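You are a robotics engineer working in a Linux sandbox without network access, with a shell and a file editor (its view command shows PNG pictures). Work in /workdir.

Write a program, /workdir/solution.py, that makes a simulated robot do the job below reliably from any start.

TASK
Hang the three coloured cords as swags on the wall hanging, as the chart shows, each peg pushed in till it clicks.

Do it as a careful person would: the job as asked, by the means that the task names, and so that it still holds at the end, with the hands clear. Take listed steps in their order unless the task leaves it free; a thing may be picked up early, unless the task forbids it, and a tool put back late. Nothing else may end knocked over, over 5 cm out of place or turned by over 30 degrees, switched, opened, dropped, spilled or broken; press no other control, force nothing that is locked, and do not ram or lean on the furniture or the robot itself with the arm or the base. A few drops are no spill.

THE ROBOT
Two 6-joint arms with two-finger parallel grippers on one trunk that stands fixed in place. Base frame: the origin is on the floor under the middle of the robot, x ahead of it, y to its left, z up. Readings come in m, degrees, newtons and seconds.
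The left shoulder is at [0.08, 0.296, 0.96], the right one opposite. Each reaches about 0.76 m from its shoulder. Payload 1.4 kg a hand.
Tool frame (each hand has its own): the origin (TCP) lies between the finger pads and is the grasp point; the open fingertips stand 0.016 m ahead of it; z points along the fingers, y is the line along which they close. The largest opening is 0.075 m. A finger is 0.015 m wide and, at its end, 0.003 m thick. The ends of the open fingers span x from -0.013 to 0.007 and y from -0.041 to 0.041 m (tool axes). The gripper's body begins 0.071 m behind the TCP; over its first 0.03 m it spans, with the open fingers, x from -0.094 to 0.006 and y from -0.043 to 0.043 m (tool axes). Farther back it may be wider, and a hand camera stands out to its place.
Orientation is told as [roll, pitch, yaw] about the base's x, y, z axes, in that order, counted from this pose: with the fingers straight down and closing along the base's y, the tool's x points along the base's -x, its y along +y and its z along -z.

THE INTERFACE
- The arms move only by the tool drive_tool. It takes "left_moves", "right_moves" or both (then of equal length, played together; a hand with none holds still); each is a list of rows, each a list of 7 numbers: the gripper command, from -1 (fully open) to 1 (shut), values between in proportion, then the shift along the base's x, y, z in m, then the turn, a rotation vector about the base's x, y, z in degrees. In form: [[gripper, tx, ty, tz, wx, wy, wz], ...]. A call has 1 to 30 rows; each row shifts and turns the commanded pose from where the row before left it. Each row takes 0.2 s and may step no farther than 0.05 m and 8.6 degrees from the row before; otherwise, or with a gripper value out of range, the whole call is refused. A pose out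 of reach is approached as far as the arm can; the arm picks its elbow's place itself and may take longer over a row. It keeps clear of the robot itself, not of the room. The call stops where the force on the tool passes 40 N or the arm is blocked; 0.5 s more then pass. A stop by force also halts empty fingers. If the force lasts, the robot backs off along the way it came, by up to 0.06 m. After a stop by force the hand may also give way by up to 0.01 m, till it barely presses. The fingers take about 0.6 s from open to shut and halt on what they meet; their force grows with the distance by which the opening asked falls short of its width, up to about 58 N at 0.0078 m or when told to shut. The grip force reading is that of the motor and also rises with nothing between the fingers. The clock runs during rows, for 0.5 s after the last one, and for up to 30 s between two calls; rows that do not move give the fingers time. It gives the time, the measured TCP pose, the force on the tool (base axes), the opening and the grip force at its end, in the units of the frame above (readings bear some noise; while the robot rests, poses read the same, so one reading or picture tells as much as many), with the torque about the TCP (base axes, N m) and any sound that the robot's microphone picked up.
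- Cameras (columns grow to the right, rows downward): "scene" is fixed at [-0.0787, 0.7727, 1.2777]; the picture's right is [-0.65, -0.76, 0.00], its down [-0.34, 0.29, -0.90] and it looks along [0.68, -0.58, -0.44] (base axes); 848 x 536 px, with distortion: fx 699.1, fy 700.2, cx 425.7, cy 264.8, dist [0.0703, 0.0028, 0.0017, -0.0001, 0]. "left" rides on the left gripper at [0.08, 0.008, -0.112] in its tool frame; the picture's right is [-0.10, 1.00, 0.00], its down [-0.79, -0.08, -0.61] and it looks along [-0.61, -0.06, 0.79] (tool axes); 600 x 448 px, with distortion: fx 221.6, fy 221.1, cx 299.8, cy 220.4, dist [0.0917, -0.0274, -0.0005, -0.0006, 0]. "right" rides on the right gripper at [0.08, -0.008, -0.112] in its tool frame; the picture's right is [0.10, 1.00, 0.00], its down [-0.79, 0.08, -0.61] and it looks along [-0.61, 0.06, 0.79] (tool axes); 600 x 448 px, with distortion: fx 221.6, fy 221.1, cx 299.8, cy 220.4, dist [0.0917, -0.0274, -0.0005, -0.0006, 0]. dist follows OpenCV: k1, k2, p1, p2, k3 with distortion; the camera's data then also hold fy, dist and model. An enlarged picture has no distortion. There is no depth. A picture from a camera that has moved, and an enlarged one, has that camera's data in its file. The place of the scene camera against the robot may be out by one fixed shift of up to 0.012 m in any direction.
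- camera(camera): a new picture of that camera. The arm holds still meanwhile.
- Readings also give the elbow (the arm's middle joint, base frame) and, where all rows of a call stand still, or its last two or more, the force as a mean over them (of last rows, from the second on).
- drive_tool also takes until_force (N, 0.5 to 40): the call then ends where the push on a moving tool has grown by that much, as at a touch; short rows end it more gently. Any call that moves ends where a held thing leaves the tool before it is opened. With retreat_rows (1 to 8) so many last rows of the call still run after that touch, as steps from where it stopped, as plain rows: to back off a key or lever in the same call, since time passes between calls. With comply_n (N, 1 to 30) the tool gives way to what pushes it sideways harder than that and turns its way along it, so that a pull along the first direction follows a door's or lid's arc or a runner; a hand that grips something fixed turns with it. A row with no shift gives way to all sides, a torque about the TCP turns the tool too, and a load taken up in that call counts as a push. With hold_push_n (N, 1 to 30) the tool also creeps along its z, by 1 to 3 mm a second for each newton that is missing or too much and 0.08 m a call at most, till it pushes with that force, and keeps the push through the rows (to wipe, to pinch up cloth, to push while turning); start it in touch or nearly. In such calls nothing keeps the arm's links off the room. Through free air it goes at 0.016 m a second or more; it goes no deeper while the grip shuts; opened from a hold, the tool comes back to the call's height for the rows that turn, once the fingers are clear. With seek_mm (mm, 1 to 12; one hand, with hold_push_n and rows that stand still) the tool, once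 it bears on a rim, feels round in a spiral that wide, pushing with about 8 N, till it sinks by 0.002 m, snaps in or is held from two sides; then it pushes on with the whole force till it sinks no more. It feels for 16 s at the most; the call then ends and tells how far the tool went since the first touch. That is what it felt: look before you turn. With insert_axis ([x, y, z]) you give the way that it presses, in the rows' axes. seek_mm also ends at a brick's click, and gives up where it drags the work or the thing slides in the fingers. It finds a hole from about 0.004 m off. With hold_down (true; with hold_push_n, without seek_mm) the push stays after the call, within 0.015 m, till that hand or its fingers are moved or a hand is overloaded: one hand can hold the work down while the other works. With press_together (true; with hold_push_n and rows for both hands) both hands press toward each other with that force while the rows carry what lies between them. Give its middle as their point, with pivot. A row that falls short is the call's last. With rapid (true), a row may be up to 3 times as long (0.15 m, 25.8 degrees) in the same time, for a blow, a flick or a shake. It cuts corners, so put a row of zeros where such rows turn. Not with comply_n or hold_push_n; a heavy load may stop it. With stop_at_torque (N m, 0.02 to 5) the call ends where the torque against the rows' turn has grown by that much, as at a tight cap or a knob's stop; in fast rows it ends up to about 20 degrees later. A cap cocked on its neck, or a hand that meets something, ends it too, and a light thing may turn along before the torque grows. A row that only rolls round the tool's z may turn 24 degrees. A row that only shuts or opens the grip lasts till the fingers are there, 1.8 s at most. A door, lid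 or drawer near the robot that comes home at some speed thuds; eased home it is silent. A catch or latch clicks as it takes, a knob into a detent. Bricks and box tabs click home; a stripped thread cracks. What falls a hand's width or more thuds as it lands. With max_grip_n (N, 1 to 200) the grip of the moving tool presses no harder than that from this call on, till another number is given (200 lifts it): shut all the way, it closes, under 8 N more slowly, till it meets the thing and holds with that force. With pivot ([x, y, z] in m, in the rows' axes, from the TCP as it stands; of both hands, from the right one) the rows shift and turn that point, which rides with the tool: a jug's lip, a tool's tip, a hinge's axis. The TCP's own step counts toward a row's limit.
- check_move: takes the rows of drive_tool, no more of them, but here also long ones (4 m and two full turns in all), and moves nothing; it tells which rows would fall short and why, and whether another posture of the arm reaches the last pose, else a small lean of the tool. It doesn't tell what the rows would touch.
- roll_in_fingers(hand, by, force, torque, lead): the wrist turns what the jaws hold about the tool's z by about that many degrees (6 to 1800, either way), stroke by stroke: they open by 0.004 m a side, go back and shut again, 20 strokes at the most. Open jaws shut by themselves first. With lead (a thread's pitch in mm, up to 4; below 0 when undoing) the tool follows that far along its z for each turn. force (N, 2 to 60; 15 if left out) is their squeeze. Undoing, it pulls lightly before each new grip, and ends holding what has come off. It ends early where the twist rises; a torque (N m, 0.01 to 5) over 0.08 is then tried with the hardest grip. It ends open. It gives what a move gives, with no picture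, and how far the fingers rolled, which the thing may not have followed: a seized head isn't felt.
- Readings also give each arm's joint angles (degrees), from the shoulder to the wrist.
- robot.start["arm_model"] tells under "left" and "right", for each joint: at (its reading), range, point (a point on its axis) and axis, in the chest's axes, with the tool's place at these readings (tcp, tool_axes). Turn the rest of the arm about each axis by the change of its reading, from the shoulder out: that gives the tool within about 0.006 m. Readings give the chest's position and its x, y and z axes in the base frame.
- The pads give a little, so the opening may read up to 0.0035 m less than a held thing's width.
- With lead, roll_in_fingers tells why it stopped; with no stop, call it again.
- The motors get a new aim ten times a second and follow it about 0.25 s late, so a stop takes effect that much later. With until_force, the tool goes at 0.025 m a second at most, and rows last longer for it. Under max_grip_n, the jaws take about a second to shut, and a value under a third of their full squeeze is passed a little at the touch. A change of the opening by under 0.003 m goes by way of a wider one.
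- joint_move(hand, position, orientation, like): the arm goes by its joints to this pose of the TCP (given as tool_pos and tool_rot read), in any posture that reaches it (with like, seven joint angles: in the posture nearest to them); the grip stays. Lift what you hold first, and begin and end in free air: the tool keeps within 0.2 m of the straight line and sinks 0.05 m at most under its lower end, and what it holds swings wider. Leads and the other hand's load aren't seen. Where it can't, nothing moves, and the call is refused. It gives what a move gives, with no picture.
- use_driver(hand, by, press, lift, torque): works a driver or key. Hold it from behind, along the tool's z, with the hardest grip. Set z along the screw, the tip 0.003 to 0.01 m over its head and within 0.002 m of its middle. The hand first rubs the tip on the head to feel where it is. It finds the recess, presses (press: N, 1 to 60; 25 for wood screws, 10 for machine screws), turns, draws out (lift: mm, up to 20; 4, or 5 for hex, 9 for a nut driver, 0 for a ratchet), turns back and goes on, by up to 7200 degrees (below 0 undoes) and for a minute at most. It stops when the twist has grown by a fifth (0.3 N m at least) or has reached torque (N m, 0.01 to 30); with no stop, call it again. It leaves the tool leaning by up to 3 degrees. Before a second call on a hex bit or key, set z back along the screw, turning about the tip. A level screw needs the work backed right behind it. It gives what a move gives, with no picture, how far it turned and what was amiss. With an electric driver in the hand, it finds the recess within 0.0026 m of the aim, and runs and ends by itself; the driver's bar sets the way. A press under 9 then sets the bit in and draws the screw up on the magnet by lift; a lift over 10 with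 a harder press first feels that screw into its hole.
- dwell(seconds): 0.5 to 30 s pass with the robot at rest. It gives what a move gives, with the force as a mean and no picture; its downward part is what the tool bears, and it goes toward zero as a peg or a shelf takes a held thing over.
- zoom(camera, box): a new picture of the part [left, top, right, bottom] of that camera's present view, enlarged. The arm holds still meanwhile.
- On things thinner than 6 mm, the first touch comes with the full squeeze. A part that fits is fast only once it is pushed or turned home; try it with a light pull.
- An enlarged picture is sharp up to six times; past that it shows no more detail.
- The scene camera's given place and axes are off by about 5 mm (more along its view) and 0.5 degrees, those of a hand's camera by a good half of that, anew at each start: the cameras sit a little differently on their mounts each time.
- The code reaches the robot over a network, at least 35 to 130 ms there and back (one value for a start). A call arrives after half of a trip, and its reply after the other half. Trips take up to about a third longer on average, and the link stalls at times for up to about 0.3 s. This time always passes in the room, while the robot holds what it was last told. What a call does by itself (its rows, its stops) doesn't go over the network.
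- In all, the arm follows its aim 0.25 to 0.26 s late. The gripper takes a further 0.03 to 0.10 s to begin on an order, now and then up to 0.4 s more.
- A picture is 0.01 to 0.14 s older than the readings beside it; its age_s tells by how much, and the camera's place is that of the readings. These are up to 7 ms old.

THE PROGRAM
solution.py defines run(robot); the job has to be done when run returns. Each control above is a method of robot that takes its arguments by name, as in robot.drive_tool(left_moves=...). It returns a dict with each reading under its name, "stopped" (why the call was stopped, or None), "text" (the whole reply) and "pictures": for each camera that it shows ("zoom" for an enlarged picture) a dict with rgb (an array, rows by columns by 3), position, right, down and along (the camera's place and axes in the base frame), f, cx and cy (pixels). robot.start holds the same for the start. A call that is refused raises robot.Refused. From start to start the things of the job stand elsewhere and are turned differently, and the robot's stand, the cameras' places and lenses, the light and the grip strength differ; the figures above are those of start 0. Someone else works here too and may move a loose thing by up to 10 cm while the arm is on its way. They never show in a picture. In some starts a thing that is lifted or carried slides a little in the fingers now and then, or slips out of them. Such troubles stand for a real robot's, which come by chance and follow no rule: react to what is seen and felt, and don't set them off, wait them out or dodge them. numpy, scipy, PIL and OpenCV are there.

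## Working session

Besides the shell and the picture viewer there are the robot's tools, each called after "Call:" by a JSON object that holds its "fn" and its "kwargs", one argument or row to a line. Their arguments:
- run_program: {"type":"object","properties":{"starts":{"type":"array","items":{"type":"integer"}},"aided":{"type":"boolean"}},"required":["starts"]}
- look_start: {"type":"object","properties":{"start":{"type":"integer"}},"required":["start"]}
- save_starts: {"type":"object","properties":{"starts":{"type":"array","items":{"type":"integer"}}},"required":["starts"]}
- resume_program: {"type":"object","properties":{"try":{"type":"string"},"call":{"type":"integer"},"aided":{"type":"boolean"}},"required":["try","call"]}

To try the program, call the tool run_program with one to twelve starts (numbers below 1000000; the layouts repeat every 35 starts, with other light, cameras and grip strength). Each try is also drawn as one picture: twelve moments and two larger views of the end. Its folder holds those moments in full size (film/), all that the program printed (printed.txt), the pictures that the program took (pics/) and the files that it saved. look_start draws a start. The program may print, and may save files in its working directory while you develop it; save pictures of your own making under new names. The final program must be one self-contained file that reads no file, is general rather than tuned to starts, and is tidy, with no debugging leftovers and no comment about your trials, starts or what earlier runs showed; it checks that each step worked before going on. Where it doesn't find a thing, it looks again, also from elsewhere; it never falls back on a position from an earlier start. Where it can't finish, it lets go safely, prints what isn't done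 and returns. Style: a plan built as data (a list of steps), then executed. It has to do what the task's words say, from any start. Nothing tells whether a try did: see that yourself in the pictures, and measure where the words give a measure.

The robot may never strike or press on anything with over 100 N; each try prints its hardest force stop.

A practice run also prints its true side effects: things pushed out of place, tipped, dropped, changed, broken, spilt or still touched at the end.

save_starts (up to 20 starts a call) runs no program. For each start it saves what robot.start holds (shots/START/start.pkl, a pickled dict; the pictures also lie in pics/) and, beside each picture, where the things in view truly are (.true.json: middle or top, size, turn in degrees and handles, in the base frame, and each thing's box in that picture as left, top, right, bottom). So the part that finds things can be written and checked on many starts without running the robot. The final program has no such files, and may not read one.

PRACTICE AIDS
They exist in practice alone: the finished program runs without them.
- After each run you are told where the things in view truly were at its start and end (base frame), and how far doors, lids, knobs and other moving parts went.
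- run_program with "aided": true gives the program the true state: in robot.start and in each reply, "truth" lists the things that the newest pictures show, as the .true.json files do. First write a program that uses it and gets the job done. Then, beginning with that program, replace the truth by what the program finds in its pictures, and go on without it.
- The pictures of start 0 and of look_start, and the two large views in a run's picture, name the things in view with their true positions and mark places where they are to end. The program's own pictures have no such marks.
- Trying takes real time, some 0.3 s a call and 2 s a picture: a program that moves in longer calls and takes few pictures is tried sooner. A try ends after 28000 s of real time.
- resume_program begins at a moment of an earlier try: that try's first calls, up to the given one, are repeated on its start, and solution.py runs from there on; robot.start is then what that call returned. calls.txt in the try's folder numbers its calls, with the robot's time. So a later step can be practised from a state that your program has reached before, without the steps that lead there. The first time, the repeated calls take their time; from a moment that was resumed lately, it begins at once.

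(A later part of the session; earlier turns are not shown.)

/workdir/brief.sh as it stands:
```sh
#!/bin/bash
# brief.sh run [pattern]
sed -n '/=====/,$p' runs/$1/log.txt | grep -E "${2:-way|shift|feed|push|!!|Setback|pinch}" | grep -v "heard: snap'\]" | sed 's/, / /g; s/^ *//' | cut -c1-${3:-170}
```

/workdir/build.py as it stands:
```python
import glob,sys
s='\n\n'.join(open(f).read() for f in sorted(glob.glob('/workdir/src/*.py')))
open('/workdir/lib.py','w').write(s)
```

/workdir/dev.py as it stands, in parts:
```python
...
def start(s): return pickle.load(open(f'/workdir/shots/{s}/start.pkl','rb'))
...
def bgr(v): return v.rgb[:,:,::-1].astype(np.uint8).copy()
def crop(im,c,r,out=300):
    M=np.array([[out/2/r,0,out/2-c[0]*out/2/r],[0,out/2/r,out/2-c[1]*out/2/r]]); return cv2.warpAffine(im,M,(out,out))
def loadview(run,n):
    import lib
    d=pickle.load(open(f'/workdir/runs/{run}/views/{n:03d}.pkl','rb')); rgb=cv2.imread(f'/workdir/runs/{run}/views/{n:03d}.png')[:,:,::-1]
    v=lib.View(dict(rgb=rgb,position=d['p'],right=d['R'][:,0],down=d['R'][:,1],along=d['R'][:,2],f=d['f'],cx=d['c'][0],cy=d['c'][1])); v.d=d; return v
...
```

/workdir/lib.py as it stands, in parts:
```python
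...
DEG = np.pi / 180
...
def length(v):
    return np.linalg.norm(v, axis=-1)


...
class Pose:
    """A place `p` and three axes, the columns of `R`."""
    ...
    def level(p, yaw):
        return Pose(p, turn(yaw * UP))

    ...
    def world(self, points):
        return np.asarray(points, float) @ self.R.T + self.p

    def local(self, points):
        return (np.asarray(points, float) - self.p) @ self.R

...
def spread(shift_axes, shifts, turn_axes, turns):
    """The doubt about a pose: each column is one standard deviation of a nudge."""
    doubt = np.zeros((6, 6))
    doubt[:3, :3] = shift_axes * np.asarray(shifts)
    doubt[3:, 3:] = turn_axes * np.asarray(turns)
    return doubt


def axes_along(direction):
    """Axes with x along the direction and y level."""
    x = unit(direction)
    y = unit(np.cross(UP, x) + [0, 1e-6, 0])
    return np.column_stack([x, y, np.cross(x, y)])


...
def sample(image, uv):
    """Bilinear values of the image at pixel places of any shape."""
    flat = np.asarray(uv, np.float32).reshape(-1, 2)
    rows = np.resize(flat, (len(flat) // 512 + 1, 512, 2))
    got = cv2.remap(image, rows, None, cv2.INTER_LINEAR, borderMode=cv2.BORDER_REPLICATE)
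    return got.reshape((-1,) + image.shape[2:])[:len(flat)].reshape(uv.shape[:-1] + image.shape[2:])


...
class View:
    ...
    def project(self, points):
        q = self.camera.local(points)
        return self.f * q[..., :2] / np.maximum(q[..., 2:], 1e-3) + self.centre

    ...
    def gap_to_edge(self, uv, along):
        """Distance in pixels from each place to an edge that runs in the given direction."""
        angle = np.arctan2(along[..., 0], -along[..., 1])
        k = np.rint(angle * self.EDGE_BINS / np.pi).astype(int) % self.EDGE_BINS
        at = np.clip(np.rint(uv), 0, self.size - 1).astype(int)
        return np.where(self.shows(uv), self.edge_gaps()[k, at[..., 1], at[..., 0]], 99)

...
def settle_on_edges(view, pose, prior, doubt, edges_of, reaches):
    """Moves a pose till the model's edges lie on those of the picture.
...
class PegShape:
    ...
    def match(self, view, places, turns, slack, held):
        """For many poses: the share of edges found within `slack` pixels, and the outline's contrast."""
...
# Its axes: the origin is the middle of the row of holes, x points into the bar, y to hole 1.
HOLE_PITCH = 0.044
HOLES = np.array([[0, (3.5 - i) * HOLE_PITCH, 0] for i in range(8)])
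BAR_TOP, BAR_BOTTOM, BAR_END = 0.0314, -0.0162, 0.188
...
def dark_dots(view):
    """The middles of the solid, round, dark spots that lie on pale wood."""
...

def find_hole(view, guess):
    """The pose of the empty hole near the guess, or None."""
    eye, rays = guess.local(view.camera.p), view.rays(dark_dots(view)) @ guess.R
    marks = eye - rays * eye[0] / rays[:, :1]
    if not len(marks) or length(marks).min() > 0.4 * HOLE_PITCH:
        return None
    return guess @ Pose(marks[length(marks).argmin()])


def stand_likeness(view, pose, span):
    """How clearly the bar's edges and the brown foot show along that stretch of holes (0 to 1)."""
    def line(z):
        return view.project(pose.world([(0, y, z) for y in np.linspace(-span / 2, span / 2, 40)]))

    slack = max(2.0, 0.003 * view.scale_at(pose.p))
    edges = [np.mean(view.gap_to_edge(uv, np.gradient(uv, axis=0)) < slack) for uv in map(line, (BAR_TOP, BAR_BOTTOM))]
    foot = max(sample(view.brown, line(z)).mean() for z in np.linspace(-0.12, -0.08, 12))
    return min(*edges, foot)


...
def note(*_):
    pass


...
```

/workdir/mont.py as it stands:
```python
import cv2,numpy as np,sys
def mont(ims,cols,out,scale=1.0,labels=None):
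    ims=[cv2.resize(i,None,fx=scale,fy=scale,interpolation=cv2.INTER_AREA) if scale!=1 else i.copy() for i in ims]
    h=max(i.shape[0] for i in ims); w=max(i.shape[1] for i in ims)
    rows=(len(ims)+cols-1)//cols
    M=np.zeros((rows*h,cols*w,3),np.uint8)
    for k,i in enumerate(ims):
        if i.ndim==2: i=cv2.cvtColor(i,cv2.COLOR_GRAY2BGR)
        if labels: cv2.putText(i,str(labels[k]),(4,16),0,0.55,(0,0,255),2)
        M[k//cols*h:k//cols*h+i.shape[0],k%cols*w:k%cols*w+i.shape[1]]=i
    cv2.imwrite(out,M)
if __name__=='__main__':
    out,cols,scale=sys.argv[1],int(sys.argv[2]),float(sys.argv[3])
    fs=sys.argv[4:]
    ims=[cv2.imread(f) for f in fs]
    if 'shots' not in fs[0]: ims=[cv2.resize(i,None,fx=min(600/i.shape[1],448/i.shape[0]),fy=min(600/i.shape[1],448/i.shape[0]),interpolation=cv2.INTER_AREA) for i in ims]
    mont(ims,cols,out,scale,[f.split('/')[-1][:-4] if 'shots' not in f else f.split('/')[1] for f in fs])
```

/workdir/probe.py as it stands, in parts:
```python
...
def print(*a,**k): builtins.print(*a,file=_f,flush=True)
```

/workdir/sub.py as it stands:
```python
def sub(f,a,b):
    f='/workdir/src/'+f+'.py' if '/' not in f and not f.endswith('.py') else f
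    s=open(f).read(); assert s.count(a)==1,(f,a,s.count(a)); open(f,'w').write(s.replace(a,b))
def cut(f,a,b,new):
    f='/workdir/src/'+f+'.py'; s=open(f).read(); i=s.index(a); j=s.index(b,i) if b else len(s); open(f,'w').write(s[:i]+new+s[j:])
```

```bash
cd /workdir && ls runs runs/014_start10 runs/014_start0 && python3 mont.py v/m.png 2 0.75 start0/pics/000_scene.png shots/10/pics/000_scene.png 2>&1 | tail -1; nproc; ./brief.sh 014_start0 | head -40
```

```text
runs:
003_start45
004_start0
005_start0
006_start0
007_start0
008_start0
009_start0
010_start10
010_start20
010_start28
010_start9
011_start20
011_start9
012_start9
013_start20
013_start5
013_start9
014_start0
014_start10
014_start27
014_start28
014_start34
014_start5

runs/014_start0:
calls.txt
film
film.png
log.txt
pics
printed.txt
solution.py
views

runs/014_start10:
calls.txt
film
film.png
log.txt
pics
printed.txt
solution.py
views
2
25 34s way 0.1 left 1 [35.1 335.3 -95.2] -5 40
48 73s feed [-10.8 0.7 -0.2] [-7.8 0.1 -0.2] [-5.7 0.2 -0.1] [-1.9 0.0 0.1] [-0.3 -0.3 -0.6] [3.2 0.4 0.3]
54 83s push 3 7.0  5 11.3  7 14.5  9 19.6 * 11 20.2 * relaxed [17.1 2.0 0.2]
59 88s way 0.11 left 4 [-93.6 68.9 -93.7] -58 40
80 118s feed [-11.0 1.2 -0.9] [-8.0 -0.4 -0.1] [-4.7 0.2 1.3] [-1.9 0.4 1.0] [1.1 -0.1 0.8] [2.7 0.5 -0.1]
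83 122s push 3 3.6  5 4.1  relaxed [-1.7 2.9 -2.9]
95 135s feed [-10.5 1.0 -0.3] [-8.2 0.5 0.1] [-4.8 0.1 0.8] [-2.1 -0.5 -0.0] [0.9 -0.1 0.8] [4.8 0.2 1.0]
101 145s push 3 7.3  5 12.1  7 17.1  9 22.7 * 11 23.1 * relaxed [20.5 0.6 1.6]
114 158s way inf left 5 [236.2 -272.6 -105.0] -19 40
114 158s shift right 8 [208.9 -352.4 -103.9] -19 [10.0 -300.0 -103.9] -20 [-48.9 -1.0 0.0] 47 0
118 170s pinch 0.0039 [0.6 -0.2 -0.1]
127 182s way 0.15 left 8 [16.4 -327.7 -101.1] -27 40
155 230s feed [-11.6 -0.2 -1.0] [-8.2 -0.4 -0.1] [-4.7 -0.4 1.0] [-2.0 -0.2 -0.0] [1.2 -0.3 0.4] [3.7 0.2 0.3]
161 240s push 3 7.2  5 10.1  7 15.2  9 20.3 * 11 22.4 * relaxed [19.0 1.0 -0.3]
166 245s way 0.08 right 5 [-100.6 -66.2 -91.9] 64 40
!! PRINT 177 hang the second end of the green cord: the right arm cannot reach [0.45 0.18 0.85]
185 277s way 0.18 right 5 [-100.3 -70.8 -92.7] 72 40
!! PRINT 196 hang the second end of the green cord: the right arm cannot reach [0.45 0.18 0.85]
204 308s way 0.19 right 5 [-95.0 -72.8 -92.7] 66 40
!! PRINT 214 hang the second end of the green cord: the right arm cannot reach [0.45 0.18 0.85]
222 338s way 0.24 right 5 [-94.3 -76.6 -92.7] 66 40
!! PRINT 233 hang the second end of the green cord: the right arm cannot reach [0.45 0.18 0.85]
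241 369s way 0.26 right 5 [-94.0 -80.2 -92.8] 64 40
!! PRINT 252 hang the second end of the green cord: the right arm cannot reach [0.44 0.17 0.85]
260 401s way 0.31 right 5 [-93.0 -82.8 -92.8] 65 40
!! PRINT 271 hang the second end of the green cord: the right arm cannot reach [0.45 0.18 0.85]
281 430s way inf left 2 [116.9 -410.6 -104.0] -10 40
281 430s shift right 2 [116.9 -410.6 -104.0] -10 [10.0 -300.0 -104.0] -20 [0.0 0.0 0.0] 38 0
299 456s way 0.11 left 2 [-73.8 -230.8 -99.8] 9 40
324 503s feed [-10.7 -0.3 -0.5] [-7.3 -0.6 0.7] [-4.4 -0.5 1.1] [-1.3 0.0 0.3] [0.7 -0.2 -0.6] [2.7 0.0 -0.6]
330 514s push 3 5.5  5 9.8  7 13.9  9 19.2 * 11 20.3 * relaxed [17.8 1.9 0.1]
335 519s way 0.02 left 7 [-98.9 1.6 -92.1] -24 40
357 547s feed [-10.1 -0.3 -1.0] [-7.9 -0.6 -0.1] [-4.5 -0.6 -0.1] [-1.1 -0.2 -0.0] [1.3 -0.1 0.5] [4.6 0.3 -0.0]
363 558s push 3 8.5  5 14.2  7 17.5  9 22.3 * 11 22.8 * relaxed [18.9 -0.3 -0.0]
375 566s way 0.53 right 5 [-92.4 -82.0 -91.8] 70 40
!! PRINT 386 check the swags: the right arm cannot reach [0.45 0.18 0.85]
401 600s way 0.5 right 5 [-90.7 -84.9 -92.1] 61 40
!! PRINT 412 check the swags: the right arm cannot reach [0.45 0.18 0.85]
!! PRINT 417 Not done: hang the second end of the green cord; check the swags
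```

View /workdir/start0/pics/000_scene.png

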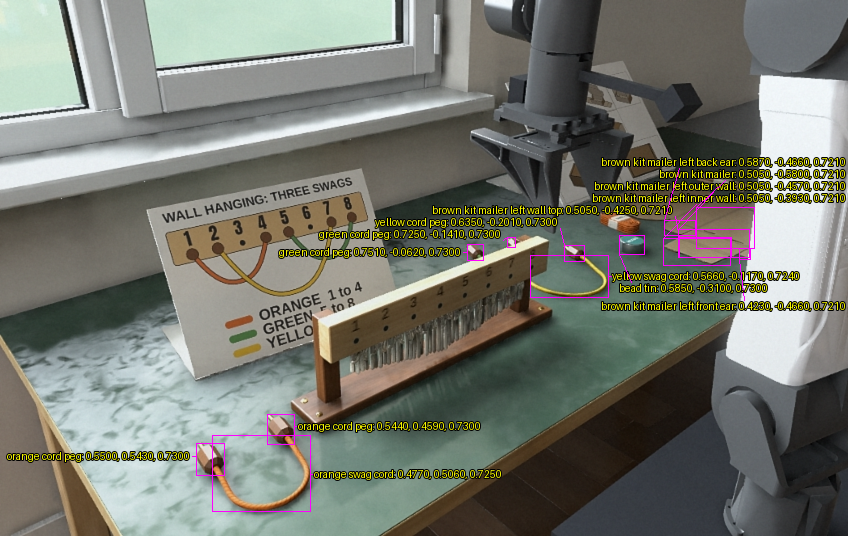

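```bash
cd /workdir && ./brief.sh 014_start5 'way|shift|!!|pinch|likely' 200 | sed -n 1,32p
```

```text
23 likely [('o' 454 381) ('o' 495 137) ('o' 483 254) ('o' 481 187) ('o' 394 419) ('o' 608 195)]
29 likely [('o' 405 314) ('o' 453 382) ('o' 483 257) ('o' 480 188) ('o' 495 146) ('o' 399 418) ('o' 369 422) ('o' 612 195)]
31 41s way 0.09 left 1 [-22.9 323.3 -94.6] -36 40
63 likely [('o' 389 118) ('o' 518 227) ('o' 471 224) ('o' 475 188) ('o' 570 196) ('o' 424 228) ('o' 475 64) ('o' 482 1) ('o' 295 198) ('o' 476 265) ('o' 475 130) ('o' 360 199) ('o' 483 -45) ('o' 483 -
64 97s way 0.06 left 4 [-89.4 60.0 -93.4] -62 40
121 likely [('o' 478 147) ('o' 534 160) ('o' 484 257) ('o' 480 189) ('o' 495 137)]
124 likely [('y' 526 -356) ('y' 472 -234) ('g' 624 -124) ('o' 478 -155) ('o' 476 -81) ('g' 571 -197) ('g' 515 -110)]
128 likely [('g' 564 -73) ('g' 628 -126) ('g' 577 -192)]
131 179s way inf left 5 [157.4 -180.9 -99.9] -37 40
131 179s shift right 8 [107.6 -247.3 -101.3] -38 [130.0 -260.0 -101.3] 0 [0.0 0.0 0.0] 20 0
147 likely [('g' 626 -132) ('g' 595 -210)]
149 207s way 0.43 right 8 [132.4 -259.2 -103.7] -12 40
190 likely [('g' 375 -30) ('g' 557 -72) ('o' 451 183) ('o' 548 166) ('o' 285 183) ('g' 472 -130) ('o' 474 -8) ('o' 468 -94) ('-' 434 280) ('o' 473 53) ('o' 487 124) ('o' 288 251) ('o' 481 -46) ('o' 28
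191 272s way inf left 5 [-99.0 -85.9 -96.9] 96 40
191 272s shift right 5 [-99.0 -85.9 -96.9] 96 [-92.0 -69.0 -94.5] 45 [0.0 0.0 0.0] 20 0
206 likely [('g' 381 -22) ('g' 554 -70) ('o' 448 184) ('o' 546 169) ('g' 474 -128) ('o' 468 -84) ('o' 286 182) ('o' 474 -7) ('-' 432 280) ('o' 474 73) ('o' 287 135) ('o' 482 -45) ('o' 486 124) ('o' 28
207 298s way 0.61 right 5 [-93.2 -79.2 -96.5] 86 40
!! PRINT 229 hang the second end of the green cord: the peg sits too deep in the fingers
236 likely [('o' 490 339) ('g' 373 -4) ('g' 476 -125) ('g' 546 -93) ('o' 437 172) ('g' 522 -126) ('o' 466 314) ('o' 542 149) ('o' 288 110) ('y' 473 -51) ('o' 473 62) ('o' 485 117) ('o' 475 11) ('o' 46
237 344s way 0.06 right 5 [-102.4 -61.3 -95.8] 71 40
!! PRINT 260 hang the second end of the green cord: the right arm fell short of [0.44 0.05 0.81]
267 likely [('g' 404 -4) ('g' 479 -124) ('g' 543 -104) ('o' 427 176) ('o' 465 308) ('g' 507 -122) ('o' 475 -57) ('g' 477 -6) ('o' 539 144) ('o' 291 127) ('o' 485 116) ('o' 475 20) ('o' 475 48) ('o' 47
273 likely [('g' 484 -123) ('g' 405 -1) ('g' 538 -101) ('o' 433 158) ('o' 462 305) ('o' 288 30) ('y' 474 -60) ('o' 532 137) ('o' 289 155) ('o' 476 14) ('o' 483 113) ('o' 479 145) ('o' 474 51) ('o' 523
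277 likely [('y' 524 -355) ('y' 469 -234) ('g' 487 -21) ('o' 475 -149) ('o' 475 -63) ('o' 651 -548) ('g' 528 -55) ('g' 399 -14) ('o' 580 -518) ('g' 485 34) ('g' 550 -11)]
281 likely [('g' 403 -4) ('-' 434 295) ('o' 422 164) ('g' 480 -123) ('g' 525 -94) ('o' 475 -54) ('g' 514 -122) ('o' 478 21) ('o' 475 66) ('o' 478 153) ('o' 481 117) ('o' 490 197)]
284 401s way inf left 5 [-75.5 -71.4 -99.5] -142 40
!! PRINT 284 hang the second end of the green cord: the green cord lies where no hand gets at it
286 likely [('g' 404 -5) ('o' 292 13) ('-' 433 295) ('o' 425 177) ('g' 537 -86) ('y' 475 -48) ('g' 479 -121) ('o' 544 295) ('o' 477 13) ('o' 536 155) ('o' 485 120) ('o' 476 41) ('o' 477 73) ('o' 478 1
291 likely [('g' 484 -122) ('g' 405 -1) ('g' 537 -99) ('o' 463 306) ('o' 420 171) ('o' 287 32) ('o' 524 324) ('o' 533 137) ('g' 478 -73) ('o' 483 113) ('o' 289 156) ('o' 474 38) ('o' 476 5) ('o' 289 9
296 likely [('y' 524 -355) ('y' 469 -234) ('g' 488 -21) ('o' 475 -150) ('g' 489 3) ('o' 475 -63) ('g' 529 -53) ('g' 400 -14) ('o' 651 -548) ('g' 484 35) ('o' 579 -518) ('o' 292 -194)]
301 likely [('g' 404 -3) ('-' 435 294) ('o' 421 167) ('g' 480 -125) ('y' 476 -56) ('g' 484 -48) ('g' 527 -94) ('o' 482 111) ('o' 477 73) ('g' 514 -122) ('o' 478 5) ('o' 479 153) ('o' 524 147) ('-' 538
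305 416s way inf left 5 [-75.8 -72.6 -98.7] -142 40
```

```bash
cd /workdir && python3 - <<'E'
import pickle,glob
for f in sorted(glob.glob('runs/014_start5/views/[0-9]*.pkl')):
    n=int(f[-7:-4])
    if 120<n<212:
        T=pickle.load(open(f,'rb'))['truth']
        print(n,[(t['centre'],t['yaw']+90,t['tilt']) for t in T if t['name']=='green cord peg'],[(t['centre'],t['top_z']) for t in T if t['name']=='green swag cord'])
E
ls runs/014_start5/film; python3 mont.py v/m.png 3 0.8 runs/014_start5/views/{128,147,190}.png
```

```text
121 [([0.629, -0.118, 0.73], -38.0, 90), ([0.577, -0.184, 0.73], -38.0, 90)] [([0.57, -0.127, 0.735], 0.754)]
124 [([0.629, -0.118, 0.73], -38.0, 90), ([0.577, -0.184, 0.73], -38.0, 90)] [([0.57, -0.127, 0.735], 0.754)]
125 [([0.629, -0.118, 0.73], -38.0, 90), ([0.577, -0.184, 0.73], -38.0, 90)] [([0.57, -0.127, 0.735], 0.754)]
126 [([0.629, -0.118, 0.73], -38.0, 90), ([0.577, -0.184, 0.73], -38.0, 90)] [([0.57, -0.127, 0.735], 0.754)]
128 [([0.629, -0.118, 0.73], -38.0, 90), ([0.577, -0.184, 0.73], -38.0, 90)] [([0.57, -0.127, 0.735], 0.754)]
129 [([0.629, -0.118, 0.73], -38.0, 90), ([0.577, -0.184, 0.73], -38.0, 90)] [([0.57, -0.127, 0.735], 0.754)]
130 [([0.629, -0.118, 0.73], -38.0, 90), ([0.577, -0.184, 0.73], -38.0, 90)] [([0.57, -0.127, 0.735], 0.754)]
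131 [([0.629, -0.118, 0.73], -38.0, 90), ([0.577, -0.184, 0.73], -38.0, 90)] [([0.57, -0.127, 0.735], 0.754)]
133 [([0.629, -0.118, 0.73], -38.0, 90), ([0.577, -0.184, 0.73], -38.0, 90)] [([0.57, -0.127, 0.735], 0.754)]
138 [([0.629, -0.118, 0.73], -38.0, 90), ([0.577, -0.184, 0.73], -38.0, 90)] [([0.57, -0.127, 0.732], 0.746)]
147 [([0.627, -0.121, 0.73], -11.0, 90), ([0.6, -0.195, 0.73], -9.0, 90)] [([0.572, -0.151, 0.734], 0.753)]
148 [([0.627, -0.121, 0.73], -11.0, 90), ([0.6, -0.195, 0.73], -9.0, 90)] [([0.572, -0.151, 0.734], 0.753)]
149 [([0.627, -0.121, 0.73], -11.0, 90), ([0.6, -0.195, 0.73], -9.0, 90)] [([0.572, -0.151, 0.734], 0.753)]
151 [([0.627, -0.121, 0.73], -11.0, 90), ([0.6, -0.195, 0.73], -9.0, 90)] [([0.572, -0.151, 0.734], 0.753)]
156 [([0.626, -0.121, 0.731], -13.0, 90), ([0.6, -0.195, 0.731], -11.0, 90)] [([0.571, -0.151, 0.73], 0.74)]
159 [([0.626, -0.12, 0.731], -14.0, 90), ([0.599, -0.194, 0.755], -9.0, 90)] [([0.571, -0.147, 0.748], 0.771)]
164 [([0.362, -0.021, 0.731], 83.0, 84), ([0.43, -0.096, 0.818], 0.0, 91)] [([0.374, -0.072, 0.78], 0.818)]
165 [([0.362, -0.021, 0.731], 83.0, 84), ([0.43, -0.096, 0.818], 0.0, 91)] [([0.374, -0.072, 0.78], 0.818)]
168 [([0.362, -0.022, 0.731], 77.0, 89), ([0.431, -0.097, 0.812], 0.0, 90)] [([0.374, -0.073, 0.775], 0.812)]
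169 [([0.362, -0.022, 0.731], 77.0, 89), ([0.431, -0.097, 0.812], 0.0, 90)] [([0.374, -0.073, 0.775], 0.812)]
172 [([0.362, -0.022, 0.731], 77.0, 90), ([0.431, -0.099, 0.812], 0.0, 90)] [([0.374, -0.075, 0.775], 0.812)]
173 [([0.362, -0.022, 0.731], 77.0, 90), ([0.431, -0.099, 0.812], 0.0, 90)] [([0.374, -0.075, 0.775], 0.812)]
190 [([0.37, -0.025, 0.731], 107.0, 79), ([0.457, -0.094, 0.825], 0.0, 90)] [([0.399, -0.073, 0.785], 0.825)]
191 [([0.37, -0.025, 0.731], 107.0, 79), ([0.457, -0.094, 0.825], 0.0, 90)] [([0.399, -0.073, 0.785], 0.825)]
193 [([0.37, -0.025, 0.731], 107.0, 79), ([0.457, -0.094, 0.825], 0.0, 90)] [([0.399, -0.073, 0.785], 0.825)]
197 [([0.371, -0.027, 0.73], 96.0, 90), ([0.457, -0.094, 0.825], 0.0, 90)] [([0.398, -0.079, 0.776], 0.825)]
206 [([0.377, -0.019, 0.731], 98.0, 78), ([0.457, -0.094, 0.825], 0.0, 90)] [([0.399, -0.07, 0.785], 0.825)]
207 [([0.377, -0.019, 0.731], 98.0, 78), ([0.457, -0.094, 0.825], 0.0, 90)] [([0.399, -0.07, 0.785], 0.825)]
209 [([0.377, -0.019, 0.731], 98.0, 78), ([0.457, -0.094, 0.825], 0.0, 90)] [([0.399, -0.07, 0.785], 0.825)]
00_0s.png
01_25s.png
02_69s.png
03_92s.png
04_132s.png
05_164s.png
06_232s.png
07_290s.png
08_405s.png
09_506s.png
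10_658s.png
11_701s.png
```

View /workdir/v/m.png

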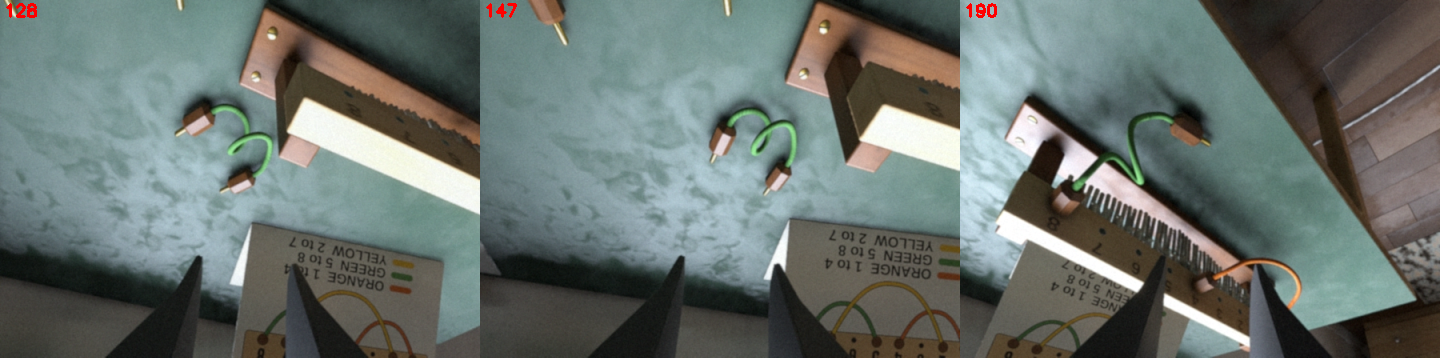

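```bash
cd /workdir && python3 - <<'E'
import glob,json,numpy as np
def truth(s):
    T={}
    for f in glob.glob(f'shots/{s}/**/*.true.json',recursive=True):
        j=json.load(open(f)); j=j if isinstance(j,list) else j.get('things',j)
        for t in j: T[(t['name'],str(t.get('centre')))]=t
    return list(T.values())
from lib import *
for s in range(35):
    T=truth(s)
    tin=[t for t in T if t['name']=='bead tin']; m=[t for t in T if t['name']=='brown kit mailer']
    if tin or m:
        t=(tin or m)[0]; st=Pose.level([*t['centre'][:2],.825],(t['yaw']+90)*DEG)@Pose([-.07,.52,0] if tin else [.01,.79,0])
    else: st=Pose((0,0,0))
    out=f'{s} {st.p[0]:.2f} {st.p[1]:.2f}'
    for c in ('orange','green','yellow'):
        out+=' | '+c[0]+' '+' '.join('%d,%d'%tuple(np.rint(st.local(t['centre'])[:2]*100))+'@%d'%(t['yaw']+90) for t in T if t['name']==c+' cord peg')+' '+' '.join('top%.3f'%t['top_z'] for t in T if t['name']==c+' swag cord' and t['top_z']>0.735)
    print(out)
E
```

```text
0 0.51 0.21 | o 4,33@-4 3,25@-4  | g 24,-27@-18 21,-35@-19  | y 12,-41@-13 
1 0.47 0.11 | o -3,24@-35 -8,17@-35  | g 18,-30@23 21,-38@23  | y -10,-18@4 -10,-31@4 
2 0.47 0.26 | o 3,37@-15 1,29@-15  | g 13,-19@25 16,-27@25  | y 1,-30@-5 -1,-44@-5 
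3 0.47 0.06 | o 13,28@-12 11,19@-12 top0.741 | g 15,-22@2 15,-31@2  | y 0,-31@-37 -9,-42@-37 
4 0.47 0.11 | o 10,39@-27 6,31@-27  | g 21,-18@-7 20,-26@-7  | y -3,-28@20 2,-41@20 
5 0.47 0.06 | o -2,32@-35 -7,25@-35  | g 16,-18@-38 11,-24@-38 top0.754 | y 1,-29@24 6,-41@24 
6 0.47 0.06 | o 2,36@-6 1,28@-6  | g 14,-18@34 18,-25@34  | y -7,-14@-7 -9,-27@-7 
7 0.47 -0.04 | o 0,37@5 0,29@5  | g 17,-20@13 18,-28@13  | y -2,-29@-21 -6,-41@-21 
8 0.47 0.16 | o -8,37@34 -3,30@34  | g 9,-32@22 13,-40@22  | y -6,-16@-12 -9,-29@-12 
9 0.00 0.00 | o 63,24@-20 60,16@-20  | g 62,-25@-6 62,-33@-6  | y 37,-32@35 45,-43@35 
10 0.00 0.00 | o 9,70@81 18,69@81  | g 57,29@78 65,27@78  | y 47,21@73 60,17@73 
11 0.51 0.11 | o -5,37@14 -3,28@14  | g 19,-21@4 19,-30@4  | y -8,-26@6 -7,-40@6 
12 0.47 0.16 | o -5,33@23 -2,25@23  | g 14,-20@-1 13,-29@-1  | y -4,-25@2 -4,-39@2 
13 0.47 0.11 | o 9,35@-10 7,27@-10  | g 22,-26@-23 18,-34@-23  | y -3,-26@-11 -5,-39@-11 
14 0.47 0.21 | o 2,39@-18 0,32@-18  | g 17,-27@-7 16,-35@-7  | y -12,-16@20 -7,-29@20 
15 0.47 -0.04 | o 11,36@10 13,28@10  | g   | y 2,-30@16 6,-43@16 
16 0.47 0.21 | o -8,35@21 -5,27@21  | g 14,-30@-21 11,-38@-21  | y 2,-31@-28 -5,-43@-28 
17 0.47 -0.04 | o -3,35@26 1,28@26  | g 14,-20@7 15,-28@7  | y 2,-27@1 3,-41@1 
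18 0.47 0.16 | o -5,38@34 0,31@34  | g 20,-24@-8 19,-32@-8  | y -8,-28@21 -3,-41@21 
19 0.47 0.21 | o -6,29@9 -5,21@9  | g 15,-32@-32 11,-39@-32  | y 3,-31@6 5,-44@6 
20 0.51 0.16 | o 7,36@10 8,28@10  | g 10,-29@28 14,-36@28  | y 0,-31@-3 -1,-44@-3 
21 0.47 0.06 | o -3,26@-9 -4,18@-9  | g 25,-31@-4  | y 11,-18@7 12,-32@7 top0.740
22 0.47 0.16 | o 7,33@-37 2,26@-37  | g 19,-26@-7 18,-35@-7  | y 0,-28@-28 -6,-40@-28 
23 0.47 -0.04 | o 12,37@10 13,28@10  | g 22,-28@-20 19,-36@-20  | y 3,-26@-36 top0.739
24 0.51 0.16 | o -2,38@25 2,31@25  | g 14,-39@-6  | y -1,-25@-11 -4,-38@-11 
25 0.47 -0.04 | o 2,37@14 4,29@14  | g 9,-29@14 11,-37@14  | y -12,-20@13 -9,-33@13 
26 0.47 0.16 | o 16,37@5 17,28@5  | g 15,-28@36 20,-34@36  | y 3,-29@-37 -5,-39@-37 
27 0.51 0.16 | o -2,38@14 0,30@14  | g 20,-13@8 22,-21@8  | y 1,-29@-12 -1,-43@-12 
28 0.00 0.00 | o 63,32@1 63,24@1  | g 76,-17@-3 76,-26@-3  | y 41,-29@-21 36,-42@-21 
29 0.47 0.11 | o 15,31@-9 14,22@-9  | g 23,-28@-23 20,-35@-23  | y -9,-23@27 -3,-35@27 
30 0.00 0.00 | o 46,32@-19 43,24@-19  | g 65,-23@31 70,-30@31  | y 34,-26@19 39,-38@19 
31 0.51 0.21 | o -4,23@-2 -4,15@-2  | g 12,-34@-14  | y -7,-23@35 1,-34@35 
32 0.47 0.06 | o -5,37@-24 -8,30@-24  | g 14,-26@-9 12,-35@-9  | y -9,-21@31 -2,-32@31 
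33 0.47 -0.04 | o 10,31@13 12,23@11  | g 26,-23@16 28,-31@16  | y 10,-17@2 10,-30@2 top0.742
34 0.47 0.06 | o 10,35@-21 7,28@-21  | g 30,-28@21  | y -7,-23@7 -5,-36@7 
```

```bash
cd /workdir && grep -h "grip miss" runs/01[34]*/log.txt | awk '{print $5}' | grep -c None; grep -h "grip miss" runs/01[34]*/log.txt | wc -l; grep -h -B2 "grip miss None" runs/01[34]*/log.txt | cut -c1-220 | head; grep -h "hole None" runs/01[34]*/log.txt | wc -l;  grep -h " hole " runs/01[34]*/log.txt | wc -l; grep "hole None" runs/01[34]*/log.txt | head -30; python3 -c "
from dev import *; s=start(0); print(s['arm_model']['left'])"
```

```text
2
64
   216 313s landed [1.7, 1.2, 3.3] [0.4, 1.1, 0.8]
219 peg ([389.9, -34.4, 719.4], [68.9, -0.6]) moved [-5.4, -4.6, -5.0] [-0.1, 0.7, 0.0] q 0.3 green truth g [6.9, 8.6, -10.6] 58.0 90
   219 315s grip miss None [0.3, -0.3, 0.6]
--
   241 352s landed [0.2, 2.0, 1.8] [0.2, -0.2, 0.9]
243 peg ([375.2, -4.2, 721.9], [71.9, 4.5]) moved [-0.3, -0.1, -3.2] [-14.3, -5.2, 0.5] q 0.24 orange truth g [2.2, 5.8, -12.1] 39.0 98
   243 353s grip miss None [0.6, -0.5, 0.6]
17
83
runs/013_start20/log.txt:   108 159s hole None
runs/013_start20/log.txt:   188 264s hole None
runs/013_start5/log.txt:   76 109s hole None
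runs/013_start5/log.txt:   167 236s hole None
runs/014_start27/log.txt:   176 252s hole None
runs/014_start34/log.txt:   131 206s hole None
runs/014_start34/log.txt:   168 257s hole None
runs/014_start34/log.txt:   207 319s hole None
runs/014_start5/log.txt:   77 117s hole None
runs/014_start5/log.txt:   100 142s hole None
runs/014_start5/log.txt:   165 240s hole None
runs/014_start5/log.txt:   251 366s hole None
runs/014_start5/log.txt:   255 370s hole None
runs/014_start5/log.txt:   259 372s hole None
runs/014_start5/log.txt:   377 497s hole None
runs/014_start5/log.txt:   381 500s hole None
runs/014_start5/log.txt:   385 503s hole None
{'at': [12.14, 8.58, 0.0, 85.65, 85.83, 90.03, 12.14], 'range': [[-148.0, 173.0], [-88.0, 118.0], [0.0, 0.0], [2.0, 175.0], [-88.0, 88.0], [2.0, 178.0], [-118.0, 118.0]], 'point': [[0.06, 0.3, -0.0409], [0.0795, 0.2958, 0.0], [0.0795, 0.2958, 0.0], [0.1181, 0.2875, 0.261], [0.3612, 0.2352, 0.3028], [0.3998, 0.2269, 0.2288], [0.3611, 0.2352, 0.1935]], 'axis': [[0.0, 0.0, -1.0], [0.2104, 0.9776, 0.0], [0.0, 0.0, 0.0], [0.2104, 0.9776, 0.0], [0.2104, 0.9776, 0.0], [0.9776, -0.2104, -0.001], [0.0009, -0.0008, 1.0]], 'slides': [False, False, False, False, False, False, False], 'tcp': [0.317, 0.2353, 0.0625], 'tool_axes': [[-1.0, 0.0001, 0.0009], [0.0001, 1.0, 0.0008], [-0.0009, 0.0008, -1.0]]}
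```

```bash
cd /workdir && python3 - <<'E'
from dev import *; import lib
L=[('013_start20',108),('013_start20',188),('013_start5',76),('013_start5',167),('014_start27',176),('014_start34',131),('014_start34',168),('014_start34',207),('014_start5',77),('014_start5',100),('014_start5',377),('014_start5',381),('014_start5',385),('014_start5',251),('014_start5',255)]
ims=[]
for r,n in L:
    v=loadview(r,n); im=bgr(v); c=v.project(v.d['at'])
    for d in lib.dark_dots(v): cv2.circle(im,tuple(int(x) for x in d),2,(0,255,0),-1)
    ims.append(crop(im,c,110,260))
mont(ims,5,'v/m.png',labels=[f'{r[-2:]} {n}' for r,n in L])
E
```

```text
(no output)
```

View /workdir/v/m.png

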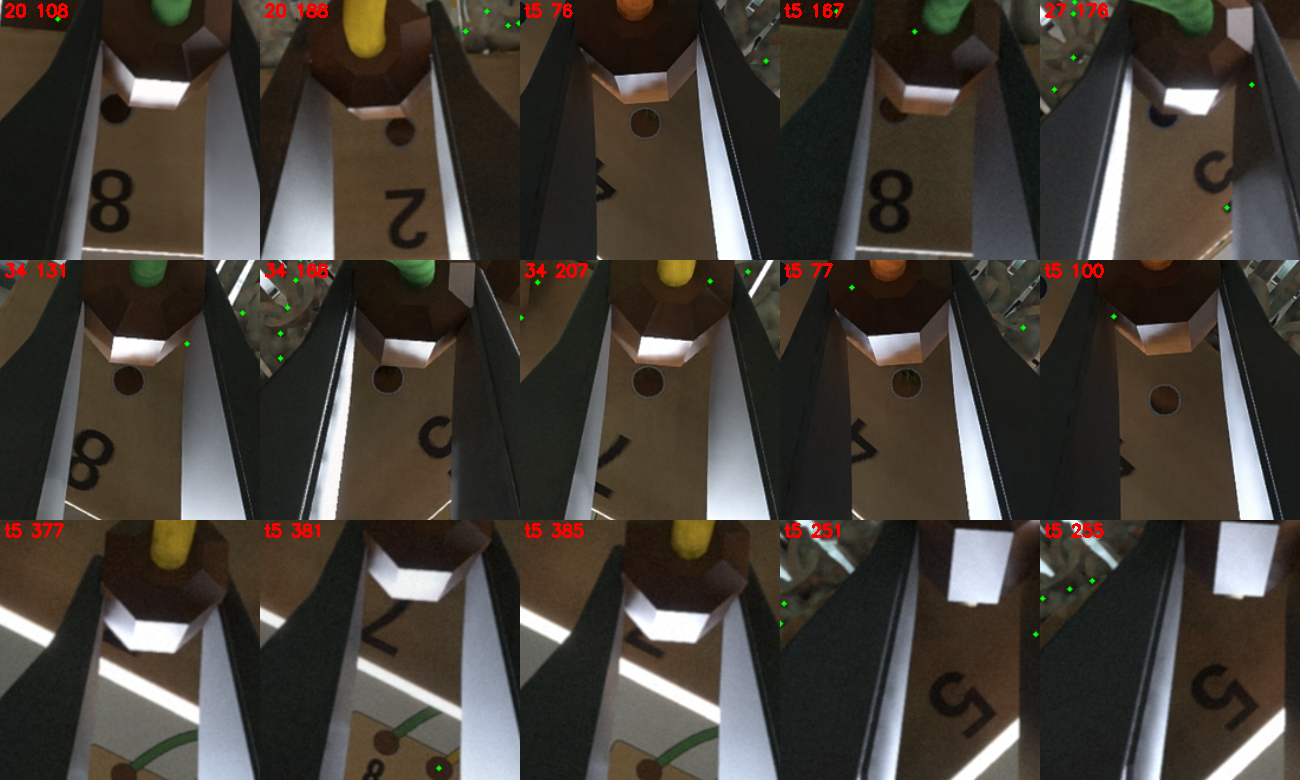

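```bash
cd /workdir && grep -n calibrated runs/014_start5/log.txt; awk '$1>=358 && $1<=425' runs/014_start5/log.txt | grep -v likely | sed 's/, / /g' | cut -c1-200 | head -40
```

```text
12:calibrated left True [-0.0, -0.0, -0.1, -3.5, 0.5, -0.1] ([480.6, 63.8, 822.0], [0.2, 0.0]) t 15.1 23
21:calibrated right True [-0.4, 0.7, 0.0, -1.3, 2.0, 1.6] ([477.4, 56.2, 822.9], [-0.4, 0.0]) t 31.3 45
358 peg ([529.2 -359.2 722.1] [23.3 -0.4]) moved [-0.1 -0.2 -0.1] [0.2 0.0 -0.1] q 0.69 yellow truth y [3.2 -10.2 -7.9] 24.0 90
   358 464s grip miss [-2.7 -1.7 -4.8] [-0.7 0.0 1.0]
361 held ([531.4 -350.8 757.4] [22.6 0.7]) moved [-1.7 -0.2 0.6] [1.9 -0.6 -0.8] q 0.8 yellow truth y [3.4 -7.8 -7.6] 23.0 91
368 held ([441.3 -52.8 819.8] [1.2 -0.0]) moved [-0.3 -0.1 0.4] [0.6 -0.0 0.9] q 0.63 yellow truth y [7.3 -5.8 -5.2] 2.0 90
   369 491s hole [0.0 -1.3 12.0]
372 held ([441.5 -54.1 829.4] [0.7 -0.1]) moved [0.0 0.2 0.4] [-0.3 -0.1 -0.1] q 0.64 yellow truth y [7.5 -6.1 -4.6] 1.0 90
   373 494s hole [0.0 0.4 11.3]
376 held ([442.7 -54.0 840.8] [0.8 0.1]) moved [0.5 -0.4 0.2] [0.2 -0.2 0.1] q 0.66 yellow truth y [8.7 -7.0 -5.2] 1.0 90
   377 497s hole None
380 held ([441.4 -58.6 829.8] [0.5 0.2]) moved [0.3 -0.2 -0.0] [-0.2 0.2 -0.1] q 0.65 yellow truth y [8.4 -7.6 -5.2] 1.0 90
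   381 500s hole None
384 held ([441.4 -54.7 838.8] [0.5 0.1]) moved [0.2 -0.2 0.4] [0.0 -0.1 -0.0] q 0.67 yellow truth y [7.4 -5.7 -5.2] 1.0 90
   385 503s hole None
393 peg ([376.9 39.8 725.1] [-32.9 0.3]) moved [0.3 -0.2 -3.3] [0.8 -0.3 -8.9] q 0.76 yellow truth y [8.9 -5.2 -4.9] -32.0 90
394 peg ([375.4 -25.9 729.7] [1.0 8.0]) moved [0.5 -1.1 1.3] [-22.2 -6.5 -8.5] q 0.73 yellow truth y [7.4 -5.9 -4.3] -1.0 97
   394 517s way 0.15 left 2 [-100.5 -17.1 -97.8] -33 40
397 peg ([383.1 38.0 727.6] [-32.4 0.0]) moved [6.2 1.9 2.5] [-0.1 -0.0 0.5] q 0.84 yellow truth y [15.1 -7.0 -2.4] -32.0 90
   399 530s landed [-0.1 -1.6 0.3] [-0.1 0.0 1.0]
401 peg ([383.8 38.1 726.8] [-32.4 -0.1]) moved [0.6 0.5 -0.9] [-0.3 0.1 -0.0] q 0.8 yellow truth y [15.8 -6.9 -3.2] -32.0 90
   401 531s grip miss [0.9 0.5 -0.8] [0.1 0.0 -0.1]
404 held ([381.6 37.9 752.7] [-33.1 0.2]) moved [0.8 -0.1 1.4] [-0.0 -0.8 -0.6] q 0.78 yellow truth y [14.6 -7.1 -3.3] -33.0 90
409 held ([439.8 170.9 811.6] [0.1 0.7]) moved [-0.1 -0.3 -0.1] [0.4 -0.6 0.6] q 0.77 yellow truth y [15.8 -5.1 -2.4] 1.0 91
   410 551s hole [-0.0 -1.6 -1.0]
   417 561s feed [-10.1 -0.2 -0.1] [-7.4 -0.3 -0.4] [-5.5 -0.4 -1.3] [-2.0 -0.6 0.4] [1.1 -0.5 1.1] [3.7 0.6 -0.1]
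   423 572s push 3 7.7  5 12.7  7 15.2  9 20.1 * 11 20.7 * relaxed [18.4 1.3 0.5]
```

```bash
cd /workdir && python3 - <<'E'
from dev import *; import lib
L=[('014_start5',369),('014_start5',373),('014_start5',100)]
ims=[]
for r,n in L:
    v=loadview(r,n); im=bgr(v); c=v.project(v.d['at'])
    for d in lib.dark_dots(v): cv2.circle(im,tuple(int(x) for x in d),2,(0,255,0),-1)
    cv2.drawMarker(im,tuple(int(x) for x in c),(0,0,255),0,8)
    ims.append(crop(im,c,110,330))
mont(ims,3,'v/m.png',labels=[f'{r[-2:]} {n}' for r,n in L])
E
```

```text
(no output)
```

View /workdir/v/m.png

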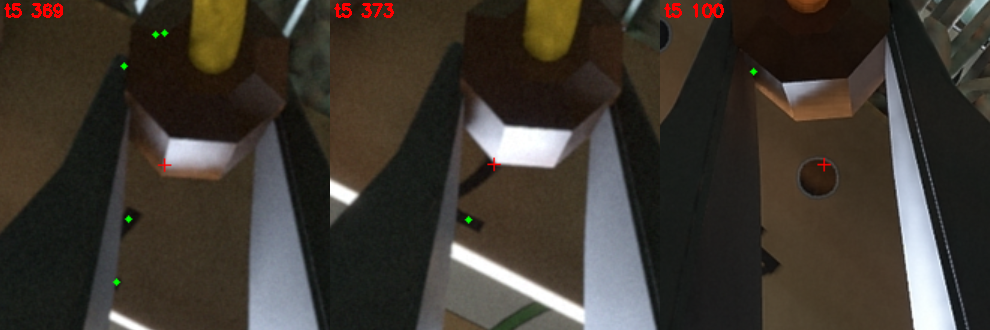

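```bash
cd /workdir && python3 - <<'E'
from sub import *
cut('e_stand','def find_hole(view, guess):','def stand_likeness','''def find_hole(view, guess):
    """The pose of the empty hole near the guess, or None. It is darker than the wood all round its rim."""
    angles = np.linspace(0, 2 * np.pi, 32, endpoint=False)
    around = np.column_stack([0 * angles, np.cos(angles), np.sin(angles)])
    middles = 1e-3 * np.mgrid[0:1, -17:17.1:0.35, -17:17.1:0.35].reshape(3, -1).T
    inside, outside = (sample(view.tone[..., :2].mean(2), view.project(guess.world(middles[:, None] + radius * around)))
                       for radius in (HOLE_RADIUS - 0.0008, HOLE_RADIUS + 0.001))
    likeness = np.tanh((outside - inside) / 0.1).mean(1)
    note("likeness", round(float(likeness.max()), 2))
    if likeness.max() < 0.78:
        return None
    hole = guess @ Pose(middles[likeness.argmax()])
    doubt = spread(axes_along(hole.p - view.camera.p), (0.01, 0.001, 0.001), hole.R, (1e-5,) * 3)
    rim = (HOLE_RADIUS * around, np.cross([1, 0, 0], around))
    eye, middle = guess.local([view.camera.p, settle_on_edges(view, hole, hole, doubt, lambda _: rim, (3, 2, 2)).p])
    return guess @ Pose(eye + (middle - eye) * eye[0] / (eye[0] - middle[0]))


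''')
sub('e_stand','HOLE_PITCH = 0.044\n','HOLE_PITCH, HOLE_RADIUS = 0.044, 0.0035\n')
E
python3 build.py; cat > t8.py <<'E'
from dev import *; import lib, backup_014 as old, re, sys
lk=[]; lib.note=lambda *a: lk.append(a[1])
ims=[];lab=[];D=[]
for f in sorted(glob.glob(sys.argv[1] if len(sys.argv)>1 else 'runs/01[34]*/log.txt')):
    r=f.split('/')[1]
    for l in open(f):
        m=re.match(r'\s+(\d+) \d+s hole',l)
        if not m: continue
        n=int(m[1]); v=loadview(r,n); g=lib.Pose(v.d['at']); a=lib.find_hole(v,g); b=old.find_hole(v,g)
        if a and b: D.append(np.r_[(a.p-b.p)[1:]*1000,lk[-1]])
        if not(a and b) or lib.length(a.p-b.p)>0.0005:
            im=np.clip(bgr(v)*1.6,0,255).astype(np.uint8); c=v.project((a or g).p)
            if a:
                for t in np.linspace(0,6.28,12): u=v.project(a.world([0,lib.HOLE_RADIUS*np.cos(t),lib.HOLE_RADIUS*np.sin(t)])); im[int(round(u[1])),int(round(u[0]))]=(0,255,0)
            ims.append(crop(im,c,40,160)); lab.append(f'{n} {lk[-1]}')
D=np.array(D); print(len(D),D.mean(0),D.std(0),np.sort(D[:,2])[:10])
mont(ims,7,'v/m.png',labels=lab)
E
python3 t8.py
```

```text
62 [-0.0643 -0.035   0.9966] [0.4206 1.2319 0.0252] [0.8  0.99 1.   1.   1.   1.   1.   1.   1.   1.  ]
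```

View /workdir/v/m.png

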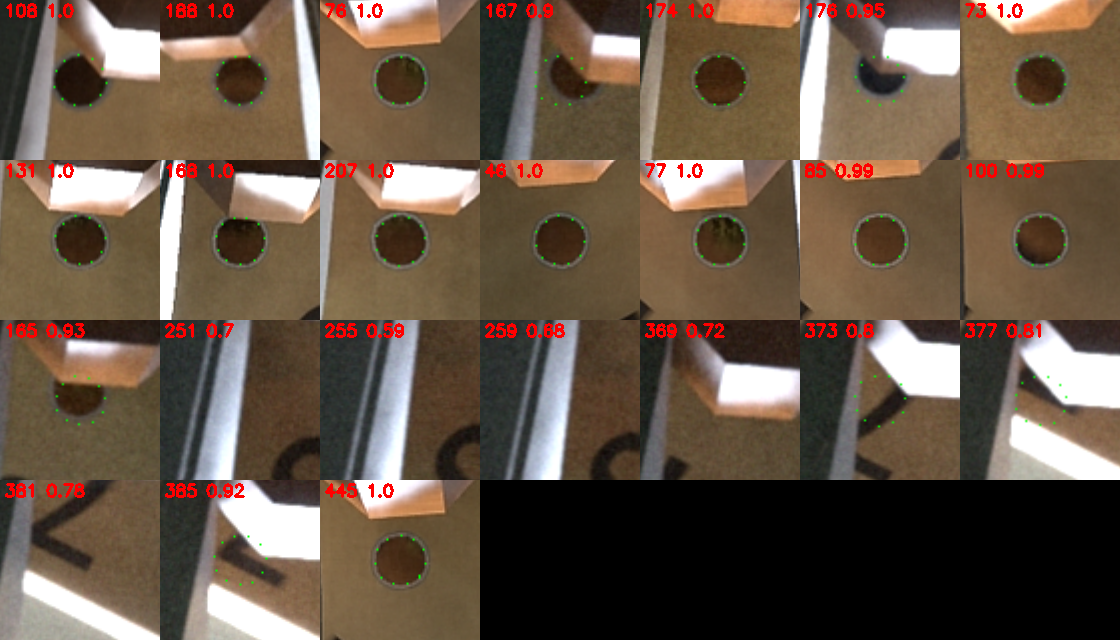

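```bash
cd /workdir && python3 - <<'E'
from sub import *
cut('e_stand','def find_hole(view, guess):','def stand_likeness','''def find_hole(view, guess):
    """The pose of the empty hole near the guess, or None. It is round, and darker than the wood on all sides."""
    angles = np.linspace(0, 2 * np.pi, 32, endpoint=False)
    around = np.column_stack([0 * angles, np.cos(angles), np.sin(angles)])
    middles = 1e-3 * np.mgrid[0:1, -17:17.1:0.35, -17:17.1:0.35].reshape(3, -1).T
    shade = view.tone[..., :2].mean(2)
    inside, outside = (sample(shade, view.project(guess.world(middles[:, None] + radius * around)))
                       for radius in (HOLE_RADIUS - 0.0008, HOLE_RADIUS + 0.001))
    darker = np.tanh((outside - inside) / 0.1).mean(1)
    hole = guess @ Pose(middles[darker.argmax()])
    doubt = spread(axes_along(hole.p - view.camera.p), (0.01, 0.001, 0.001), hole.R, (1e-5,) * 3)
    rim, tangents = HOLE_RADIUS * around, np.cross([1, 0, 0], around)
    hole = settle_on_edges(view, hole, hole, doubt, lambda _: (rim, tangents), (3, 2, 2))
    uv = view.project(hole.world(rim))
    roundness = np.mean(view.gap_to_edge(uv, view.project(hole.world(rim + 1e-4 * tangents)) - uv) < 1.5)
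    note("likeness", (round(float(darker.max()), 2), round(float(roundness), 2)))
    if darker.max() < 0.93 or roundness < 0.7:
        return None
    eye, middle = guess.local([view.camera.p, hole.p])
    return guess @ Pose(eye + (middle - eye) * eye[0] / (eye[0] - middle[0]))


''')
E
python3 build.py; sed -i 's/np.sort(D\[:,2\])\[:10\])/np.sort(D[:,3])[:10],lab)/' t8.py; python3 t8.py
```

```text
61 [-0.0116  0.1129  0.9998  0.9959] [0.088  0.4325 0.0013 0.0317] [0.75 1.   1.   1.   1.   1.   1.   1.   1.   1.  ] ['108 (1.0, 0.78)', '188 (1.0, 1.0)', '76 (1.0, 1.0)', '167 (0.9, 0.19)', '174 (1.0, 1.0)', '176 (0.95, 0.12)', '73 (1.0, 1.0)', '131 (1.0, 1.0)', '168 (1.0, 0.94)', '207 (1.0, 1.0)', '46 (1.0, 1.0)', '77 (1.0, 1.0)', '85 (0.99, 1.0)', '100 (0.99, 1.0)', '165 (0.93, 0.19)', '251 (0.7, 0.0)', '255 (0.59, 0.0)', '259 (0.68, 0.06)', '369 (0.72, 0.16)', '373 (0.8, 0.12)', '377 (0.81, 0.12)', '381 (0.78, 0.09)', '385 (0.92, 0.25)', '445 (1.0, 1.0)']
```

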